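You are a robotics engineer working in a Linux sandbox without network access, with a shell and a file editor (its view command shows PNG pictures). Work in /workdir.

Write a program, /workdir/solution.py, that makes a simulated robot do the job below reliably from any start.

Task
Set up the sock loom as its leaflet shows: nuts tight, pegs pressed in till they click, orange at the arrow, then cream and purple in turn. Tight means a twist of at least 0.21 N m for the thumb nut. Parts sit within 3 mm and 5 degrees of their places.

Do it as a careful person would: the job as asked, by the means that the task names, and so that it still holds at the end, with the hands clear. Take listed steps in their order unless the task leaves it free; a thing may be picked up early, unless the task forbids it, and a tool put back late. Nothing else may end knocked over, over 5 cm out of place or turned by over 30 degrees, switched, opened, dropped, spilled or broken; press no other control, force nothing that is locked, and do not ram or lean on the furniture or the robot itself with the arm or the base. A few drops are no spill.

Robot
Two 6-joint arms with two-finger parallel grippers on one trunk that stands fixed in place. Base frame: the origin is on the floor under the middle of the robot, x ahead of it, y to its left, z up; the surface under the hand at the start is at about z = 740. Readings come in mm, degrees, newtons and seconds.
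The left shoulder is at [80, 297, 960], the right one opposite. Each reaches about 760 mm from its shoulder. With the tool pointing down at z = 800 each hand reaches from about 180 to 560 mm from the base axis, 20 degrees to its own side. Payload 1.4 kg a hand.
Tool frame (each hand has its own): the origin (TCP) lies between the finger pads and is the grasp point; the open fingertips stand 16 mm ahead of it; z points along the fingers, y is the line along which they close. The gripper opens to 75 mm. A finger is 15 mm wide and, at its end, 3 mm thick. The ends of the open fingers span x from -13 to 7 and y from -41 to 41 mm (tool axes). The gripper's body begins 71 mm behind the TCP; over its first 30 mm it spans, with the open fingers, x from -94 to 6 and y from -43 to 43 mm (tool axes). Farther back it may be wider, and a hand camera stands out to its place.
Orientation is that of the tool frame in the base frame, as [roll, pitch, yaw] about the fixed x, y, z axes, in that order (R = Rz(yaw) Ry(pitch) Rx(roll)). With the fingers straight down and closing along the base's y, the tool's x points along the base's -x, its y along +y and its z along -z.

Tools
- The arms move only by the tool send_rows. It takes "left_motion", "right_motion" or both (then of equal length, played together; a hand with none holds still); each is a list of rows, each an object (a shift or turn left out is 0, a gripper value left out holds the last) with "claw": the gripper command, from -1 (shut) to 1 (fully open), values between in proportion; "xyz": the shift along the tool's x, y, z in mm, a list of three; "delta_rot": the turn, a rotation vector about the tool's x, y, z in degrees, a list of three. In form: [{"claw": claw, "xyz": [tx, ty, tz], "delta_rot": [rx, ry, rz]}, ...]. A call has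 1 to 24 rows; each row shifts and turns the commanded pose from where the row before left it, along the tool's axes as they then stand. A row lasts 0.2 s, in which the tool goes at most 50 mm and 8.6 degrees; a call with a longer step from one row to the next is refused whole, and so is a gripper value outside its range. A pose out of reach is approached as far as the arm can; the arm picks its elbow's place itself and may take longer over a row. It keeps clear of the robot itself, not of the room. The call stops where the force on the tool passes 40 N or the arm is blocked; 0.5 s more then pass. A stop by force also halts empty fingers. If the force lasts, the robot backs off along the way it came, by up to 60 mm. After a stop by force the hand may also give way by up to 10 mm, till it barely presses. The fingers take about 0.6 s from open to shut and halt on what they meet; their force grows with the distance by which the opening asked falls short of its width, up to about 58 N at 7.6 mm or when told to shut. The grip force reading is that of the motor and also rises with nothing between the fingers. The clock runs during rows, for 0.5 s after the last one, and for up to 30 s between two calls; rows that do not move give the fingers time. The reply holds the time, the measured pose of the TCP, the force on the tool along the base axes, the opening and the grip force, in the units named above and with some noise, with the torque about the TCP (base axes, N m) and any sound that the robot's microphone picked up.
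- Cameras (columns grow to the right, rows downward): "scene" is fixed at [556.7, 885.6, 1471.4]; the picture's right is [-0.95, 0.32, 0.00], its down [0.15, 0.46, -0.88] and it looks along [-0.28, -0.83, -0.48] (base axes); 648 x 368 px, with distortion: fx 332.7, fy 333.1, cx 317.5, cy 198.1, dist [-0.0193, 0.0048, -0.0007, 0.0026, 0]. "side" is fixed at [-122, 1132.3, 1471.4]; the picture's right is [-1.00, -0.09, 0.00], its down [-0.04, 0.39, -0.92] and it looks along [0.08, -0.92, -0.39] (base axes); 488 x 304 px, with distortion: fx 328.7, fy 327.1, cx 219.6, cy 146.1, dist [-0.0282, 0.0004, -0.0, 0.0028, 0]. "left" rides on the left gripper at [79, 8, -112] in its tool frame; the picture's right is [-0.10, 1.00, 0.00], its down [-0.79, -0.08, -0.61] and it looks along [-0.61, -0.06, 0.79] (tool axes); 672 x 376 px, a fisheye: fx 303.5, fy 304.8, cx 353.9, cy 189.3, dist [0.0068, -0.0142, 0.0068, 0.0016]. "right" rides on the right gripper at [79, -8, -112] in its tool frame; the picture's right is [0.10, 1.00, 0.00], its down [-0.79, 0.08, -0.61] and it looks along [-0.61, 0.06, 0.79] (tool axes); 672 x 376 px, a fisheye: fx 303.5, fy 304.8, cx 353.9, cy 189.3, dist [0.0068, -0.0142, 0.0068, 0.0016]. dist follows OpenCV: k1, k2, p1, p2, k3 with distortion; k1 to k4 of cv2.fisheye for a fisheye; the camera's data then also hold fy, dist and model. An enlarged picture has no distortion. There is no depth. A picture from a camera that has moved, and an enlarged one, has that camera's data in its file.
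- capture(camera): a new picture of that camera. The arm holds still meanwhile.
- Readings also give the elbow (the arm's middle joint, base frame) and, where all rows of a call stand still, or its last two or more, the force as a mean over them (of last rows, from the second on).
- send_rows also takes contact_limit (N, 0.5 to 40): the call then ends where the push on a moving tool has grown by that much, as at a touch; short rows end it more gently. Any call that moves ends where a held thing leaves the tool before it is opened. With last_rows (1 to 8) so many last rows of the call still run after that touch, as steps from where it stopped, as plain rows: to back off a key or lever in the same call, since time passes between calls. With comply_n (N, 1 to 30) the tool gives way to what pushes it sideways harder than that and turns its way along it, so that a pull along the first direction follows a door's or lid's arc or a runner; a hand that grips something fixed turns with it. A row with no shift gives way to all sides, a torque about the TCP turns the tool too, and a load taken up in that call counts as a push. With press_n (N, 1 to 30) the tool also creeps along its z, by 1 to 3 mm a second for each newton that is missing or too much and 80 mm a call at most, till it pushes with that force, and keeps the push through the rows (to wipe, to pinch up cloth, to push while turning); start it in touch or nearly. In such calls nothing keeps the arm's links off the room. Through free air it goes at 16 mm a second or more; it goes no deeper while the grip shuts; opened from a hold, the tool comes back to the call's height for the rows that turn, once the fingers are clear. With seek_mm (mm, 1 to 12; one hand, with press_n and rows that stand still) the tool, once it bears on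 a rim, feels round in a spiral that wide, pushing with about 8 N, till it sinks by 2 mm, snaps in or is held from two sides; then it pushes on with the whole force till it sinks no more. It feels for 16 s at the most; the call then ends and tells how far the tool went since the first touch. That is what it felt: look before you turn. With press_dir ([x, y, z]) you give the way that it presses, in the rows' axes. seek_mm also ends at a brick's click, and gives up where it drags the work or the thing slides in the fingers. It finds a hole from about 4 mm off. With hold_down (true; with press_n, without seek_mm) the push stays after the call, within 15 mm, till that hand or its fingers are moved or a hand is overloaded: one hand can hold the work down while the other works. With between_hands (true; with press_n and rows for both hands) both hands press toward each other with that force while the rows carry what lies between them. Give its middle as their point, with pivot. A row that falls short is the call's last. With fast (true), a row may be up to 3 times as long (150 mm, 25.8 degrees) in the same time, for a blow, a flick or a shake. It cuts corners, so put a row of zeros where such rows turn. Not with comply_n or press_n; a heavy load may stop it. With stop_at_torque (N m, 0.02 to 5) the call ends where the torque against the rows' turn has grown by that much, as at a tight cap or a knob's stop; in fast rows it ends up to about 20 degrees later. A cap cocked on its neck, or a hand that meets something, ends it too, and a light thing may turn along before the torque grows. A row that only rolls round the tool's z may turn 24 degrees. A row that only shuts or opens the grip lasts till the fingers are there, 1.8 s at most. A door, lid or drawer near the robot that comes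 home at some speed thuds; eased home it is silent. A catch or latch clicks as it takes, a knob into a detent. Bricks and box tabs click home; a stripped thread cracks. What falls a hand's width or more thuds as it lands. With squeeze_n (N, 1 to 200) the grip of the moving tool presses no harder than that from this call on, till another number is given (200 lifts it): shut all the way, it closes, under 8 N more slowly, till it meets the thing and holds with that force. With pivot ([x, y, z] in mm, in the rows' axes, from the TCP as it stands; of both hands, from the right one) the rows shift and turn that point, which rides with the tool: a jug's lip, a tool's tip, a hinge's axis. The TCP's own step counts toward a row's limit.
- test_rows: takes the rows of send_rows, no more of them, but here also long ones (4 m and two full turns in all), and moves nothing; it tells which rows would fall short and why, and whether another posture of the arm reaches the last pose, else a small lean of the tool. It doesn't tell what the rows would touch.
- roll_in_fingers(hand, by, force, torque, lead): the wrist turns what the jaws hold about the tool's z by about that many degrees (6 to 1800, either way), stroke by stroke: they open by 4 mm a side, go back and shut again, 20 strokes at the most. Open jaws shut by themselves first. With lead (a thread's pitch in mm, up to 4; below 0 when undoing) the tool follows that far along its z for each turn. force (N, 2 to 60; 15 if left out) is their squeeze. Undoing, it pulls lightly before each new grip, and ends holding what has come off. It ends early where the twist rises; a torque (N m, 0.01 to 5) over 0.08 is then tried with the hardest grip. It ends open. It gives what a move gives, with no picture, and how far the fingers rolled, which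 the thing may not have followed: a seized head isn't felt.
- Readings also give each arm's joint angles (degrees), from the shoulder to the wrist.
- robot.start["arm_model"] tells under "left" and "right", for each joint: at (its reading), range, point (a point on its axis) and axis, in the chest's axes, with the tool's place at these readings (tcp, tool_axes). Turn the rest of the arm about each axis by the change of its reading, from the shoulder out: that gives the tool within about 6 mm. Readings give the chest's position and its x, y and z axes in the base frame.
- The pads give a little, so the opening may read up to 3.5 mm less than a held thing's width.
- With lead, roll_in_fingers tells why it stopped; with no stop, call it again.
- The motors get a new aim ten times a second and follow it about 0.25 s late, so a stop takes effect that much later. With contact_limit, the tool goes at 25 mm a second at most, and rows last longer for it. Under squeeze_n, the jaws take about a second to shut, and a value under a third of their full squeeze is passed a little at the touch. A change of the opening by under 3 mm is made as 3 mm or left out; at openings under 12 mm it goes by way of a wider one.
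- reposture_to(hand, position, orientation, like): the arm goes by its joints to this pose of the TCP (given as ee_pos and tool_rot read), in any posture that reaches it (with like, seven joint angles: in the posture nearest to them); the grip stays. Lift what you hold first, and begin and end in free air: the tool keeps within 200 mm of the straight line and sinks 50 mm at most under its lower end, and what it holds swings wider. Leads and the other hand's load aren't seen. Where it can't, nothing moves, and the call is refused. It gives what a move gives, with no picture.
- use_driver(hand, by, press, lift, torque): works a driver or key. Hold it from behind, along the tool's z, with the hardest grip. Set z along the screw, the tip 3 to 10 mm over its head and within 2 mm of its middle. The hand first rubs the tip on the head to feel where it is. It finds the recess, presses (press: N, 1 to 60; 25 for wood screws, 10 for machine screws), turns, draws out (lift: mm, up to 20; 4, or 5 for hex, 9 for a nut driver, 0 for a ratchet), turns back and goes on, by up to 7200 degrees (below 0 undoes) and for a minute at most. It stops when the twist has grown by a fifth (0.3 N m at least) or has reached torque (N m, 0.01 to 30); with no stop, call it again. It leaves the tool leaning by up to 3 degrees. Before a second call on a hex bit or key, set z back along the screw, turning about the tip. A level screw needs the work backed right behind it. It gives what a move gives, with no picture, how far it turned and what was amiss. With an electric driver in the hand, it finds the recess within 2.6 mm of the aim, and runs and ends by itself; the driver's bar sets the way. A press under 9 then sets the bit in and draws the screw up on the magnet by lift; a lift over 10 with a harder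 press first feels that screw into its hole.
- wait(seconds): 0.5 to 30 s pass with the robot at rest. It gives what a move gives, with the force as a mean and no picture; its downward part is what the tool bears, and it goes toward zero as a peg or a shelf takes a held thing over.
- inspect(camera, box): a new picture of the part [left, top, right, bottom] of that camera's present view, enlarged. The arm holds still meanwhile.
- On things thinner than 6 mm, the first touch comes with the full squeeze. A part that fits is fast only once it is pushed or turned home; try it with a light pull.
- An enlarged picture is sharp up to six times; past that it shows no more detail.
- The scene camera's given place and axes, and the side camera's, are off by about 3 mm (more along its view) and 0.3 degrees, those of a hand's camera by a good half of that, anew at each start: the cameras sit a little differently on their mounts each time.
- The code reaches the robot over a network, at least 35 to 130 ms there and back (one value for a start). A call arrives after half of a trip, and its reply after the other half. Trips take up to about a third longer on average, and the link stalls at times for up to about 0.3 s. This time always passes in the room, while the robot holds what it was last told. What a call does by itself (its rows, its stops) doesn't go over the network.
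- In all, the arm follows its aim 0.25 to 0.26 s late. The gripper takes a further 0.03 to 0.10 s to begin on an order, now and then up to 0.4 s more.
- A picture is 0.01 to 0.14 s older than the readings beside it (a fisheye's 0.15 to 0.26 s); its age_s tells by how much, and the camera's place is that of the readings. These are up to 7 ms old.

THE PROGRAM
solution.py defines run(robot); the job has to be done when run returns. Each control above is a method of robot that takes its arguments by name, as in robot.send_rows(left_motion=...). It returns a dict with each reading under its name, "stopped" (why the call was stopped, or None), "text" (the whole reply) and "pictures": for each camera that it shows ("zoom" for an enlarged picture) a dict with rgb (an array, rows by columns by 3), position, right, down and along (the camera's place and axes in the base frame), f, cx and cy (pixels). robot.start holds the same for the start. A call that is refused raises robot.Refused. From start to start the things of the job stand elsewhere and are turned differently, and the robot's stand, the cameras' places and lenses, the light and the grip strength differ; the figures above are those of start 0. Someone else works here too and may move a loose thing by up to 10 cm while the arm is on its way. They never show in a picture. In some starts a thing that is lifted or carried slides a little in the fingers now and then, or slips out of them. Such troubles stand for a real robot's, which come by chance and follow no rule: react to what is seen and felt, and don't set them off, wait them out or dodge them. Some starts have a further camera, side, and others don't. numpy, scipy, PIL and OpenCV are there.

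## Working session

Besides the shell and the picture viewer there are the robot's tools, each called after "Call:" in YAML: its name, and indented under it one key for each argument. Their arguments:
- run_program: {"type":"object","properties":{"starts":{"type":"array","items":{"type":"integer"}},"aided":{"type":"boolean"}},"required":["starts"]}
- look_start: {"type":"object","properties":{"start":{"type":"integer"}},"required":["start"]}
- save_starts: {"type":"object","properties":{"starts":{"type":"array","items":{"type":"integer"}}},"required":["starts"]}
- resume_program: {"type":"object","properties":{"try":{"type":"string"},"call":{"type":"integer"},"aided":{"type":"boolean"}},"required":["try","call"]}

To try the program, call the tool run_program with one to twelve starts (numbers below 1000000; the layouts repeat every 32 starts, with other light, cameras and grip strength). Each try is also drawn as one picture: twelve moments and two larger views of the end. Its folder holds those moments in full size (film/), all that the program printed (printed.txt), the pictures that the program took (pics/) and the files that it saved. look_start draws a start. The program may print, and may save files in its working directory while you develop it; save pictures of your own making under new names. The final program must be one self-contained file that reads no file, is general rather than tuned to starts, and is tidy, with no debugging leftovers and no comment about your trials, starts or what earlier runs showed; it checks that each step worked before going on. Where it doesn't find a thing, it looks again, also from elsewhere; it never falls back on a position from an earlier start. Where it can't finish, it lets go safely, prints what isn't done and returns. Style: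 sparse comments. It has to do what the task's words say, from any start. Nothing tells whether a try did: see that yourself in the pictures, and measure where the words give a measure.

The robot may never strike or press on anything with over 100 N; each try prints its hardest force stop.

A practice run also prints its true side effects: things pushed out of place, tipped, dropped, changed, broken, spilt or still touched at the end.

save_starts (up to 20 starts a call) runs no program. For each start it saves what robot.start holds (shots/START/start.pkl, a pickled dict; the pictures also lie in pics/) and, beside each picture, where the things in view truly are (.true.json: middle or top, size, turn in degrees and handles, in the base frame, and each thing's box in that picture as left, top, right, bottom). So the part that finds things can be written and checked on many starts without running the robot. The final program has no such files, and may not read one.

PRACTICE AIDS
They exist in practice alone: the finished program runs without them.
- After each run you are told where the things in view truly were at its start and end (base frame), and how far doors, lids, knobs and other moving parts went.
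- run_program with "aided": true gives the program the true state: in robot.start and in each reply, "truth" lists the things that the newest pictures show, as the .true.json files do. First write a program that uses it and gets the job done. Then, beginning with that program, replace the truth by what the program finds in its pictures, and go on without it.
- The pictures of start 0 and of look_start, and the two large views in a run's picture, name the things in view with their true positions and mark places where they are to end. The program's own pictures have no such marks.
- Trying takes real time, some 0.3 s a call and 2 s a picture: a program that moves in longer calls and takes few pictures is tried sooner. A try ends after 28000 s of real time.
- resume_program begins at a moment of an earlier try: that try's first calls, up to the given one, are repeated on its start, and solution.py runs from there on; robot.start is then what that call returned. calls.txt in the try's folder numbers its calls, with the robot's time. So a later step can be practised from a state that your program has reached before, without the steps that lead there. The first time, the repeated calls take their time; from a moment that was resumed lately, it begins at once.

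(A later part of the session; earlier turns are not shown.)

```bash
cd /workdir && wc -l src/*.py && cat build.sh
```

```text
  145 src/a_kin.py
  159 src/b_world.py
  177 src/c_view.py
  258 src/d_find.py
  370 src/e_arm.py
  229 src/f_plan.py
  629 src/g_job.py
 1967 total
#!/bin/sh
cd /workdir; cat src/*.py "$@" > solution.py; python3 -m py_compile solution.py
```

```bash
cd /workdir && cat src/g_job.py
```

```text
# ---------------------------------------------------------------- the job

PEG_HOLES = np.vstack([RAIL_HOLES, (0, 119, RAIL_Z), (0, -119, RAIL_Z)])
PLACES = {'brown': STUDS, 'brass': STUDS, 'orange': PEG_HOLES[[0]], 'purple': PEG_HOLES[[2, 4, 6, 7, 9, 11, 13]],
          'cream': PEG_HOLES[[1, 3, 5, 8, 10, 12, 14, 15]]}
NAMES = {'brown': 'bridge', 'brass': 'thumb nut', 'orange': 'orange peg', 'purple': 'purple peg', 'cream': 'cream peg'}
STROKE_STEP = 7.5
TIME_LIMIT = 6500.0
END_ON = -36.0  # the swing at which a held peg hides behind its head
NUT_TOP = RAIL_Z + 15
TIGHT = 0.38  # N m over the free-running twist, with a margin for the joints' friction


def part(hole):
    """Which part a peg hole is in: 0 for the rails, 1 or -1 for a bridge."""
    return int(np.sign(hole[1])) if abs(hole[0]) < 10 else 0


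def nearest(places, point):
    return min(places, key=lambda place: norm((place - point)[:2]))


def in_loom(peg):
    tip = peg.foot()
    return peg.standing() and norm((nearest(PEG_HOLES, tip) - tip)[:2]) < 9 and tip[2] < RAIL_Z


def fenced_in(thing):
    """Whether the fitted pegs would stand between the robot and this thing."""
    return thing.p[0] > -50 and abs(thing.p[1]) < 150


class Job:
    def __init__(self, robot):
        self.things = [peg_in(hole, None, 0.0) for hole in RACK_HOLES]
        self.backdrop = Backdrop()
        self.arms = [Arm(robot, hand, self.things, self.backdrop) for hand in SIDE]
        self.arm = self.arms[1]
        self.rng = np.random.default_rng(0)
        self.troubles = Trouble, robot.Refused, ValueError, cv2.error
        self.failed, self.tight, self.presses, self.unclicked = [], [], [], []
        self.grasp, self.relays, self.fitters = None, 0, {}

    def use(self, arm):
        if arm is not self.arm:
            self.arm.travel(PARK)
            self.arm, arm.cov = arm, arm.cov + np.diag(4 * BOARD_DRIFT) ** 2

    def loose(self, colour):
        return [t for t in self.things if t.colour == colour and not t.fixed]

    def open_places(self, colour):
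        fitted = [t.p for t in self.things if t.fixed and t.colour == colour]
        return [place for place in PLACES[colour] if all(norm((place - p)[:2]) > 6 for p in fitted)]

    def places_for(self, thing):
        """Pegs that look alike click either in the rails or in a bridge, so each tries the rails first."""
        places = self.open_places(thing.colour)
        if thing.kind != 'peg':
            return places
        untried = [hole for hole in places if part(hole) not in thing.refused] or places
        return [hole for hole in untried if not part(hole)] or untried

    def lying(self):
        return [t for t in self.things if not t.fixed and not t.standing()]

    def beside(self, others, gap):
        """Other things that lie this near to these."""
        return [t for t in self.lying() if t not in others and self.open_places(t.colour) and any(overlap(t, other) > -gap for other in others)]

    def fix(self, thing):
        thing.fixed = True
        self.things.append(thing)

    def forget(self, gone):
        self.things[:] = [t for t in self.things if t not in gone]

    # -- knowing where things are

    def observe(self):
        view = self.arm.look()
        if norm(np.sqrt(np.diag(view.cov)[:3])) < 8:
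            if view.holes:
                self.backdrop.note(view)
            self.note_standing(view)
            self.note_lying(view)
        return view

    def note_standing(self, view):
        sites = [(hole, None) for hole in RACK_HOLES] + [(hole, c) for c in PEG_COLOURS for hole in self.open_places(c)]
        for hole, due in sites:
            if unit(view.pos - hole)[2] < 0.6 or not view.sees(hole + lathe((0, 7))).all():
                continue
            there = [t for t in self.things if t.standing() and norm((t.p - hole)[:2]) < 5]
            if hole_shade(view, hole, np.eye(3), 4.2) < 0.6:
                self.forget(there)
            elif view.sees(hole + 44 * UP) and (there or due):
                peg = standing_peg(view, hole)
                if due and peg.colour == due:
                    peg = max((fit(view, peg_in(hole + z * UP, due), (1, 1, 2), (2, 2, 2), (2.5, 1.5, 1, 0.8)) for z in (0, 6)),
                              key=lambda t: t.score)
                if peg.score > max([t.score for t in there], default=0.7) and due in (None, peg.colour):
                    peg.refused = sum((t.refused for t in there), ())
                    self.forget(there)
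                    self.things.append(peg)

    def note_lying(self, view):
        lying = self.lying()
        shown = {t: view.sees(t.beads()[:, :3]).mean() * (unit(view.pos - t.p)[2] > 0.6) for t in lying}
        raised = [t for t in self.things if t not in lying and not 0 < t.score < 0.45]
        if self.arm.held:
            raised.append(self.arm.held.carried(*self.arm.pose()))
        screens = view.project(np.vstack([STUDS] + [t.beads()[:, :3] for t in raised if t.colour]))

        def screened(thing, reach):
            return norm(screens - view.project(thing.middle()), axis=1).min() < reach * view.scale(thing.middle())

        missing = [t for t in lying if shown[t] == 1 and not screened(t, 25)]
        for thing in lying_things(view, [t for t in lying if shown[t] > 0.7], self.backdrop):
            mirage = hidden(view, thing.beads()[:, :3], [t for t in raised if t.colour in (None, thing.colour)], 1).mean() > 0.4
            if mirage or screened(thing, 7) or any(overlap(t, thing) > 5 for t in raised if t.fixed):
                continue
            rivals = [t for t in self.things if t in lying and overlap(t, thing) > 5]
            same = [t.trust for t in rivals if alike(t, thing)]
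            missing = [t for t in missing if t not in rivals]
            if same or all(thing.score > t.score - 0.05 or shown[t] == 1 and norm(t.middle() - thing.middle()) > 7 for t in rivals):
                thing.trust = min(3, 1 + max(same, default=0))
                thing.refused = sum((t.refused for t in rivals if t.colour == thing.colour), ())
                self.forget(rivals)
                self.things.append(thing)
        for thing in missing:
            thing.trust -= 1 if coloured(view, thing) > 0.6 else 3
        self.forget([t for t in missing if t.trust < 1])

    def scan(self, targets, distance=310):
        views = []
        for target in targets:
            patch = target + np.stack(grid((-55, 0, 55), (-55, 0, 55), [0]), -1)
            if views and np.any([v.sees(patch) & (unit(v.pos - patch)[:, 2] > 0.8) for v in views], 0).all():
                continue
            arms = sorted(self.arms, key=lambda arm: norm((arm.base() - target)[:2]) - 170 * (arm is self.arm))
            for arm, away in itertools.product(arms, (distance, 0.8 * distance)):
                q = arm.viewpoint(target, away, self.rng)
                if q is not None:
                    self.use(arm)
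                    arm.travel(q)
                    views.append(self.observe())
                    break
        return views

    def survey(self, side, distance=310):
        self.scan([np.array([x, side * y, 757.0]) + self.rng.uniform(-1, 1, 3) * [310 - distance, 310 - distance, 0] / 2
                   for y in (400, 290, 180, 60) for x in (-165, -50, 75)], distance)

    def search(self, near):
        offsets = [(0, 0, 0), (-75, -75, 0), (75, -75, 0), (75, 75, 0), (-75, 75, 0)]
        self.scan(np.clip(near + np.array(offsets), (-190, -440, 757), (110, 410, 757)), 280)

    # -- choosing

    def fitting(self, arm, thing):
        key = arm.hand, thing.colour, thing.refused
        if key not in self.fitters:
            self.fitters[key] = fitter(arm, thing.colour, self.places_for(thing))
        return self.fitters[key]

    def choose(self, arm, thing, direct, like=None, limit=np.inf):
        """The cheapest grasp from which the thing can be fitted directly, or else just moved."""
        grasp = grasps(thing, direct)
        grasp = some(grasp, grasp.cost < limit)
        failures = sum(np.exp(-(apart(grasp, p, R) / 2) ** 2) for hand, p, R in self.failed if hand == arm.hand)
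        cost = grasp.cost + np.where(failures < 1.7 + arm.daring / 2, 7 * failures, np.inf)
        cost = cost + effort(arm, grasp.p, grasp.R, grasp.opening, target=thing)
        if thing.kind == 'peg' and in_loom(thing):
            cost = cost + (lever(grasp.R, PEG_PAD) / 35) ** 2
        elif direct and np.isfinite(cost).any():
            ok = np.argsort(cost)[:min(np.isfinite(cost).sum(), 250)]
            cost, rest = np.full(len(cost), np.inf), cost[ok] + self.fitting(arm, thing)(thing, some(grasp, ok))
            cost[ok] = rest
        stay = 0 if like is None else 4 * apart(grasp, like.p, like.R)
        return some(grasp._replace(cost=cost), (cost + stay).argmin())

    def best_rest(self, arm, held, grasp):
        """Where to lay the thing down so that one of the arms can fit it from there."""
        cost, p, R, lying = rests(arm, held, grasp.by_head, grasp.opening)
        middle = np.mean([other.base()[1] for other in self.arms])
        best = np.inf, None, None, None
        for k in np.argsort(cost + 2.5 * self.rng.gumbel(size=len(cost)))[:50]:
            if cost[k] < best[0]:
                there = lying.carried(p[k], R[k])
                onward = min(self.choose(other, there, True, limit=1.5).cost for other in self.arms)
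                total = cost[k] + min(onward, 60 + abs(there.p[1] - middle) / 20)
                best = min(best, (total, p[k], R[k], lying), key=lambda option: option[0])
        return best

    def plan(self, things, to_fit):
        """A good way to take one of these things: the arm, the thing, the grasp and whether it is fitted from that."""
        def rank(way):
            grasp, arm, thing = way
            return grasp.cost + (arm is not self.arm) - 5 * min(thing.score, 0.8) - 5 * bool(thing.refused) + 3 * thing.doubtful()

        self.fitters.clear()
        for grasp, arm, thing in sorted([(self.choose(arm, t, to_fit), arm, t) for t in things for arm in self.arms], key=rank):
            cost, direct = grasp.cost, to_fit
            for carrier in self.arms if to_fit and cost > 22 and not in_loom(thing) else ():
                carry = self.choose(carrier, thing, False)
                if carry.cost + 12 < cost:
                    total = carry.cost + self.best_rest(carrier, in_hand(thing, carry), carry)[0] + 6 + 5 * self.relays
                    if total < cost:
                        cost, grasp, arm, direct = total, carry, carrier, False
            if np.isfinite(cost):
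                return arm, thing, grasp, direct
        return None

    def advance(self, colour):
        """Fits one thing of this colour, brings one to where it can be fitted from, or clears the way for one."""
        things = [t for t in self.loose(colour) if in_loom(t)] or self.loose(colour)
        seats = [seated(colour, spot) for spot in self.open_places(colour)]
        blockers = self.beside(seats, 2) or [t for t in self.lying() if colour in PEG_COLOURS and fenced_in(t) and self.open_places(t.colour)]
        for daring, choice in ((0, blockers), (1.5, blockers), (0, things), (1.5, things), (0, self.beside(things + seats, 20)), (3, things)):
            for arm in self.arms:
                arm.daring = daring
            way = self.plan(choice, choice is things)
            if way:
                break
        else:
            self.forget([t for t in things if not t.standing()])
            self.failed.clear()
            raise Trouble('no %s can be taken' % NAMES[colour])
        arm, thing, grasp, direct = way
        self.take(arm, thing, grasp, direct)
        self.relays = 0 if direct else self.relays + 1
        if in_loom(thing):
            arm.heard = ''
            arm.grip(0)
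            if self.seat(nearest(PEG_HOLES, thing.p)):
                return
        else:
            arm.rise(14, step=4)
            arm.rise(16)
        if not direct:
            self.lay()
        elif thing.kind == 'peg':
            self.fit_peg()
        else:
            self.fit_on_stud()

    # -- handling

    def take(self, arm, thing, grasp, direct):
        self.use(arm)
        arm.sync()
        for _ in range(4):
            self.grasp = grasp
            if abs(arm.opening - max(grasp.opening, HOVER_OPENING)) > 3:
                arm.grip(max(grasp.opening, HOVER_OPENING))
            arm.travel(arm.joints(grasp.p + HOVER * UP, grasp.R))
            self.observe()
            near = [t for t in self.loose(thing.colour) if norm(t.middle() - thing.middle()) < 25 and in_loom(t) == in_loom(thing)]
            if near:
                thing = min(near, key=lambda t: norm(t.middle() - thing.middle()))
            if not near or thing.doubtful():
                self.forget([thing])
                raise Trouble('the %s is not where it was' % NAMES[thing.colour])
            grasp = self.choose(arm, thing, direct, grasp)
            if not np.isfinite(grasp.cost):
                raise Trouble('the %s cannot be taken as planned' % NAMES[thing.colour])
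            if apart(grasp, self.grasp.p, self.grasp.R) < 1.6:
                break
        else:
            raise Trouble('no steady plan for the grasp')
        self.grasp = grasp
        arm.line(grasp.p + 17 * UP, grasp.R, step=8, claw=grasp.opening)
        arm.settle(grasp.p + 17 * UP, grasp.R, PEG_PAD, tol=1.0, tries=3)
        arm.line(grasp.p + 0.7 * UP, grasp.R, step=2.5)
        if norm(arm.settle(grasp.p, grasp.R, PEG_PAD, tol=0.9, tries=3)[:3]) > 4:
            raise Trouble('the fingers do not get down')
        p, R = arm.pose()
        p = p - grasp.dip * UP
        if grasp.dip > 1:  # tilted fingers scoop the thing towards the lower one
            arm.line(p - 1.5 * grasp.dip * np.sign(R[2, 1]) * R[:, 1], R, step=2)
            arm.grip(grasp.width + 7)
        arm.grip(0, 18)
        if abs(arm.opening - grasp.width) > 1.7:
            raise Trouble('the fingers did not shut on the %s' % NAMES[thing.colour])
        self.forget([thing])
        arm.held = in_hand(thing, grasp._replace(p=p, R=R))

    def check_load(self, depth_sd=0.2):
        arm = self.arm
        swings = range(-45, 46, 15) if arm.held.kind == 'peg' else (-14, 0, 14)
        if arm.measure(depth_sd=depth_sd) < 0.85 and arm.measure(swings, 2.0) < CLEAR_FIT:
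            raise Trouble('the %s is not to be made out in the fingers' % NAMES[arm.held.colour])

    def release(self, opening):
        self.arm.held = None
        self.arm.grip(opening)
        self.arm.rise(HOVER)

    def lay(self):
        arm = self.arm
        cost, p, R, lying = self.best_rest(arm, arm.held, self.grasp)
        if not np.isfinite(cost):
            raise Trouble('there is no room to lay it down')
        turn = logm(arm.held.R @ lying.R.T)
        path = np.array([p + R @ (lying.foot() - lying.moved(lying.p, expm(turn * t) @ lying.R).foot()) for t in np.linspace(1, 0, 10)])
< truncated lines 307-328 >
... 3))), ahead)
        arm.settle(path[-1], R, PEG_PAD, tol=1.2, tries=2)
        arm.line(path[-1] + 5 * out, R, step=3)
        arm.grip(0)
        arm.held = arm.held.swung(gain)
        arm.rise(25)
        found = arm.measure(np.linspace(-gain, 15 * np.sign(gain), 7), 2.0) > CLEAR_FIT
        if not found or swing(arm.held) < -22:
            arm.held = arm.held.swung(END_ON - swing(arm.held) if gain > 0 else 0)
            raise Trouble('the peg is not to be made out in the fingers')

    def aim(self, last):
        """Swings the peg until a hole can take it; gives that hole and the hand's yaw, or None if none is in reach."""
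        arm, holes = self.arm, self.places_for(self.arm.held)
        for swipes in range(5):
            cost, yaw = insertions(arm, holes, arm.held.p, [swing(arm.held)])
            swiped = swipe_costs(insertions(arm, holes, arm.held.p, PEG_LEANS)[0].min(0))
            if cost.min() < swiped.min() + 3 + 2 * swipes or not np.isfinite(swiped.min()) or swipes == 4:
                break
            self.swipe(PEG_LEANS[swiped.argmin()])
        k = np.argmin(cost[:, 0] - [2 * np.array_equal(hole, last) for hole in holes])
        return (holes[k], yaw[k, 0]) if np.isfinite(cost[k, 0]) else (None, None)

    def fit_peg(self):
        arm, hole, offset, slid = self.arm, None, np.zeros(2), bool(self.arm.held.refused)
        for attempt in range(18):
            last, (hole, yaw) = hole, self.aim(hole)
            if hole is None:
                return self.lay()
            again, b = np.array_equal(hole, last), swing(arm.held)
            R = arm.upright(tool(yaw, b))
            arm.travel(arm.joints(hole + (15 if again else 21) * UP - R @ arm.held.foot(), R), claw=0, squeeze_n=200)
            view = arm.look()
            self.check_load(2.0 if slid else 0.2)
            if abs(swing(arm.held) - b) > 6:
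                continue
            spot = min([hole] + list(view.on_plane(dark_spots(view)[:, :2], RAIL_Z)), key=lambda P: 2.5 if P is hole else norm(P - hole))
            offset = offset * again + (attempt > 2) * self.rng.normal(0, 0.5, 2)
            off = self.enter(spot, yaw, offset)
            slid = off is None
            if off is not None:
                offset = np.clip(0.6 * offset - (0.3, 0.5) * np.clip(off[:2], -3, 3), -1.6, 1.6)
                arm.rise(RAIL_Z + 12 - arm.tip()[2], step=4)
            elif self.seat(spot):
                return
        raise Trouble('the peg does not go in')

    def slide_in(self, mark, R, offset, way, tilt):
        """Lands the held thing tilted and short of the mark, drags it along way so that it dips in, and straightens it."""
        arm, t = self.arm, np.linspace(0, 1, 5)[1:, None]
        tip, leaning = arm.held.foot(), expm(np.radians(tilt) * (1 - np.vstack([0, t]))) @ R
        start = mark + offset - 2 * way - leaning[0] @ tip
        arm.line(start + 8 * UP, leaning[0], step=6, rest=0)
        arm.line(start + 3 * UP, leaning[0], step=2.5)
        arm.settle(start + 3 * UP, leaning[0], tip, tol=0.7, weights=(1, 1, 0.5, 0.3, 0.3, 0.1), tries=4)
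        arm.line(start - 2 * UP, leaning[0], step=2)
        drag = arm.joints(start - 2 * UP + t * (6 * way - 2 * UP), leaning[[0] * 4])
        straighten = arm.joints(mark + (1 - t) * offset - (4 + 3 * t) * UP + (4 - 3 * t) * way - leaning[1:] @ tip, leaning[1:])
        arm.follow(np.vstack([drag, straighten]), arm.strain(tip, -2 * UP))

    def enter(self, hole, yaw, offset):
        """Tries the peg's tip in the hole; gives how far off it is, unless it sank."""
        arm, axes = self.arm, rot('z', yaw)
        arm.heard = ''
        self.slide_in(hole, arm.upright(tool(yaw, swing(arm.held))), axes[:, :2] @ offset, -axes[:, 0], -8 * axes[:, 1])
        held, view = arm.held, arm.look()
        seen = arm.measure(view=view) > 0.6
        off = (arm.tip() - hole) @ axes
        arm.held = arm.held if off[2] > -5 else held
        dipped = seen and off[2] < -1.7 and abs(off[1]) < 2 and -2 < off[0] < 4.5
        return None if 'snap' in arm.heard or dipped or off[2] < -7 and norm(off[:2]) < 3.5 else off

    def press(self, hole, forces, sway=0.0):
        """Pushes harder and harder until the peg clicks or strays; gives the depth of its tip once the push is off."""
        arm = self.arm
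        tip, R, force = arm.held.foot(), arm.pose()[1], 0
        with contextlib.suppress(Trouble):
            for force in np.minimum(forces, 18 / np.abs(arm.strain(tip, UP)).max()) if 'snap' not in arm.heard else ():
                arm.push(tip, force, sway)
                off, tilt = arm.tip() - hole, norm(logm(arm.pose()[1] @ R.T))
                if 'snap' in arm.heard or tilt > 0.2 or norm(off[:2]) > 5 + force / 3 or off[2] < -16 - force / 2:
                    break
            arm.push(tip, force / 3)
        arm.push(tip, 0)
        return RAIL_Z - arm.tip()[2]

    def seat(self, hole):
        """Presses the peg home, or leaves it standing for a fresh grip. False if it has come out again."""
        arm, key = self.arm, tuple(nearest(PEG_HOLES, hole))
        depth = self.press(hole, (4, 8, 12, 16, 20))
        if depth > 3 and 'snap' not in arm.heard:
            depth = self.press(hole, (14, 22, 31), 0.35)
        clicked = 'snap' in arm.heard
        self.presses += [key] * bool(depth > 7)
        hopeless = not clicked and depth > 7 and (self.presses.count(key) > 5 or len(arm.held.refused) > 4)
        if not clicked and not hopeless and arm.draws_out():
            arm.held.refused += (part(hole),) * bool(8 < depth < 14)
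            self.presses = [other for other in self.presses if other != key]
            self.fitters.clear()
            return False
        peg = self.leave(hole, clicked or hopeless)
        self.unclicked += [peg] * bool(hopeless)
        self.release(25)
        return True

    def leave(self, hole, for_good):
        peg = peg_in(hole + 3 * UP * (not for_good), self.arm.held.colour, 0.5)
        peg.refused, peg.fixed = self.arm.held.refused, for_good
        self.things.append(peg)
        return peg

    def fit_on_stud(self):
        arm, kind, colour = self.arm, self.arm.held.kind, self.arm.held.colour
        arm.grip(0)
        self.check_load(2.0)
        studs, P, poses = zip(*[(stud, p, R) for stud in self.open_places(colour) for p, R in seatings(colour, stud)])
        turned = np.array(poses) @ arm.held.R.T
        cost = effort(arm, P - turned @ arm.held.p, turned, self.grasp.opening, (4, 14))
        if not np.isfinite(cost.min()):
            raise Trouble('the %s cannot be brought to a stud' % kind)
        stud, pose, ahead = studs[cost.argmin()], poses[cost.argmin()], np.array([1.0, 0, 0])

        def hand(height, twist=3.0):
            R = rot('z', np.sign(stud[1]) * np.asarray(twist)) @ pose @ arm.held.R.T
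            return stud + np.multiply.outer(height, UP) - R @ arm.held.foot(), R

        for attempt in range(24):
            if attempt % 3 == 0:
                arm.travel(arm.joints(*hand(14 if attempt else 20)))
                arm.look()
                self.check_load()
            aside = 1.5 * ahead + rot('z', 90 + 137.5 * attempt) @ ahead * 0.9 * np.sqrt(attempt % 12)
            self.slide_in(stud, hand(0)[1], aside, ahead, np.array([0, -3 if kind == 'bridge' else -7, 0]))
            if arm.tip()[2] < stud[2] - 4.5 and norm((arm.tip() - stud)[:2]) < 6:
                break
            arm.rise(stud[2] + 8 - arm.tip()[2], step=4)
        else:
            raise Trouble('the %s does not go onto the stud' % kind)
        if kind == 'bridge':
            self.drop_between_rails(hand)
        arm.push(arm.held.foot(), 3)
        arm.push(arm.held.foot(), 0)
        self.fix(seated(colour, stud))
        self.release(self.grasp.opening)

    def drop_between_rails(self, hand):
        """Rests the bridge's high edge on the far rail and twists it off."""
        arm = self.arm
        for start, end in ((3, -2), (5, -3), (3, -5), (7, 0), (2, -7), (5, -5)):
            arm.line(*hand(-10, start), step=3)
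            heights = np.r_[-12, -14, -16, [-17.5] * 7, -19, -20.5, -22, -23.5]
            twists = np.r_[[start] * 3, np.linspace(start, end, 7), np.linspace(end, (start + end) / 2, 4)]
            with contextlib.suppress(Trouble):
                arm.follow(arm.joints(*hand(heights, twists)), np.outer(ramp(heights, -11, -17), arm.strain(arm.held.foot(), -2 * UP)))
            if arm.held.carried(*arm.pose()).at(60, 0, -12)[2] < RAIL_Z - 3.5:
                return
            arm.rise(RAIL_Z + 4 - arm.tip()[2], step=3)
        raise Trouble('the bridge does not go between the rails')

    def tighten(self, stud):
        nut = next(t for t in self.things if t.fixed and t.kind == 'nut' and norm((t.p - stud)[:2]) < 6)
        arm = max(self.arms, key=lambda arm: strokes(arm, stud + UP)[0])
        _, turns, pad = strokes(arm, stud + UP)
        if turns is None:
            raise Trouble('the nut is out of reach')
        self.use(arm)
        turns = rot('z', -np.arange(0, 10 * len(turns) - 9, STROKE_STEP / 2)) @ turns[0]

        def joints(steps, lift=0.0):
            return arm.joints(nut.p + (lift - 5) * UP - turns[steps] @ pad, turns[steps])

        arm.grip(44)
        arm.travel(joints(0, 25))
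        arm.look()
        arm.line(nut.p - 5 * UP - turns[0] @ pad, turns[0], step=3)
        readings, total, strained = [], 0, 0
        while total < 12 * 360:
            arm.settle(nut.p - 5 * UP - turns[0] @ pad, turns[0], pad, tol=1.4, tries=3)
            arm.grip(0, 48 if strained else 28)
            if not 22 < arm.opening < 31:
                if total == 0 and arm.opening < 10:
                    self.forget([nut])
                raise Trouble('the fingers missed the nut')
            k = 0
            while k < len(turns) - 2:
                steps = np.arange(k, min(k + (2 if strained else 25 if total < 4 * 360 else 11), len(turns)), 1 if strained else 2)[1:]
                turned = (steps[-1] - k) * STROKE_STEP / 2
                nut.p[2] = max(NUT_TOP, nut.p[2] - turned / 360)
                arm.follow(joints(steps), slack=10, rest=1)
                k, total = steps[-1], total + turned
                twist = arm.twist - (np.percentile(readings, 40) if len(readings) > 4 else 0.15)
                if twist > TIGHT and strained:
                    self.tight.append(tuple(stud))
                    nut.p[2] = NUT_TOP
                    arm.play([arm.motor], rest=2)
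                    return self.release(44)
                if twist > 0.12 and not strained:
                    arm.grip(0, 48)
                strained = 6 if twist > 0.12 else max(strained - 1, 0)
                readings += [arm.twist] * (not strained)
            arm.grip(44)
            arm.follow(joints(np.r_[k:0:-2, 0]))
        raise Trouble('the nut does not tighten')

    def recover(self):
        arm = self.arm
        arm.sync()
        self.fitters.clear()
        near = arm.pose()[0] if self.grasp is None or arm.held else self.grasp.p
        if self.grasp is not None:
            self.failed.append((arm.hand, self.grasp.p, self.grasp.R))
        if arm.held and arm.opening > 5:
            held = arm.held.carried(*arm.pose())
            if not over_loom(held.foot()) or arm.draws_out():
                arm.rise(12, step=3)
                arm.rise(12)
                arm.sync()
                return self.lay()
            if in_loom(held):
                self.leave(nearest(PEG_HOLES, held.foot()), 'snap' in arm.heard)
            elif held.kind != 'peg' and norm((nearest(STUDS, held.p) - held.p)[:2]) < 6:
                self.fix(seated(held.colour, nearest(STUDS, held.p)))
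        self.release(max(arm.opening + 7 * (arm.opening < 54), 22))
        arm.sync()
        self.search(near)

    def attempt(self, action, *arguments):
        """Runs one step, and after trouble gets the hand empty and clear again."""
        for step in [lambda: action(*arguments)] + [self.recover] * 4:
            try:
                step()
                break
            except self.troubles as trouble:
                print('Trouble:', trouble)
        self.grasp = None if self.arm.held is None else self.grasp
        return self.arm.held is None

    def get_ready(self):
        for arm in self.arms:
            arm.sync()
        for arm in self.arms:
            self.use(arm)
            arm.calibrate()

    def complete(self, colour):
        """Fills all places of this colour; tells whether that worked."""
        searches = 0
        for turn in range(6 * len(PLACES[colour]) + 16):
            overdue = turn > 2 * len(PLACES[colour]) + 4 and turn % 6 == 0 and searches < 4
            slack = [stud for stud in STUDS if colour == 'brass' and tuple(stud) not in self.tight
                     and not any(np.array_equal(stud, place) for place in self.open_places(colour))]
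            if slack:
                step = self.tighten, slack[0]
            elif not self.open_places(colour):
                return True
            elif self.loose(colour) and not overdue:
                step = self.advance, colour
            elif searches < 8:
                searches += 1
                step = self.survey, (1, -1)[(colour == 'cream') == searches % 2], 260
            else:
                break
            if self.arm.clock > TIME_LIMIT or not self.attempt(*step):
                break
        return False

    def review(self):
        """Looks over the loom and reopens the place of any peg whose hole shows empty."""
        for y in (-80, 80):
            for view in self.scan([np.array([0.0, y, RAIL_Z])], 270):
                spots = view.on_plane(dark_spots(view)[:, :2], RAIL_Z)
                self.forget([t for t in self.things if t.fixed and t.kind == 'peg' and np.any(norm((spots - t.p)[:, :2], axis=1) < 2)])

    def work(self):
        for _ in range(3):
            try:
                self.get_ready()
                break
            except self.troubles as trouble:
                print('Trouble:', trouble)
        else:
            return
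        for side in (-1, 1):
            self.attempt(self.survey, side)
        if all(self.complete(colour) for colour in PLACES):
            self.attempt(self.review)
            all(self.complete(colour) for colour in PEG_COLOURS)

    def finish(self):
        arm = self.arm
        for step in ([lambda: self.release(arm.opening + 12)] if arm.held else []) + [lambda: arm.travel(PARK)]:
            with contextlib.suppress(*self.troubles):
                step()
        missing = ['%d x %s not fitted' % (len(self.open_places(c)), NAMES[c]) for c in PLACES if self.open_places(c)]
        missing += ['a thumb nut not tight'] * (2 - len(self.tight)) + ['a %s did not click' % NAMES[t.colour] for t in self.unclicked]
        print('Not done: ' + '; '.join(missing) if missing else 'The loom is set up.')


def run(robot):
    job = Job(robot)
    job.work()
    job.finish()
```

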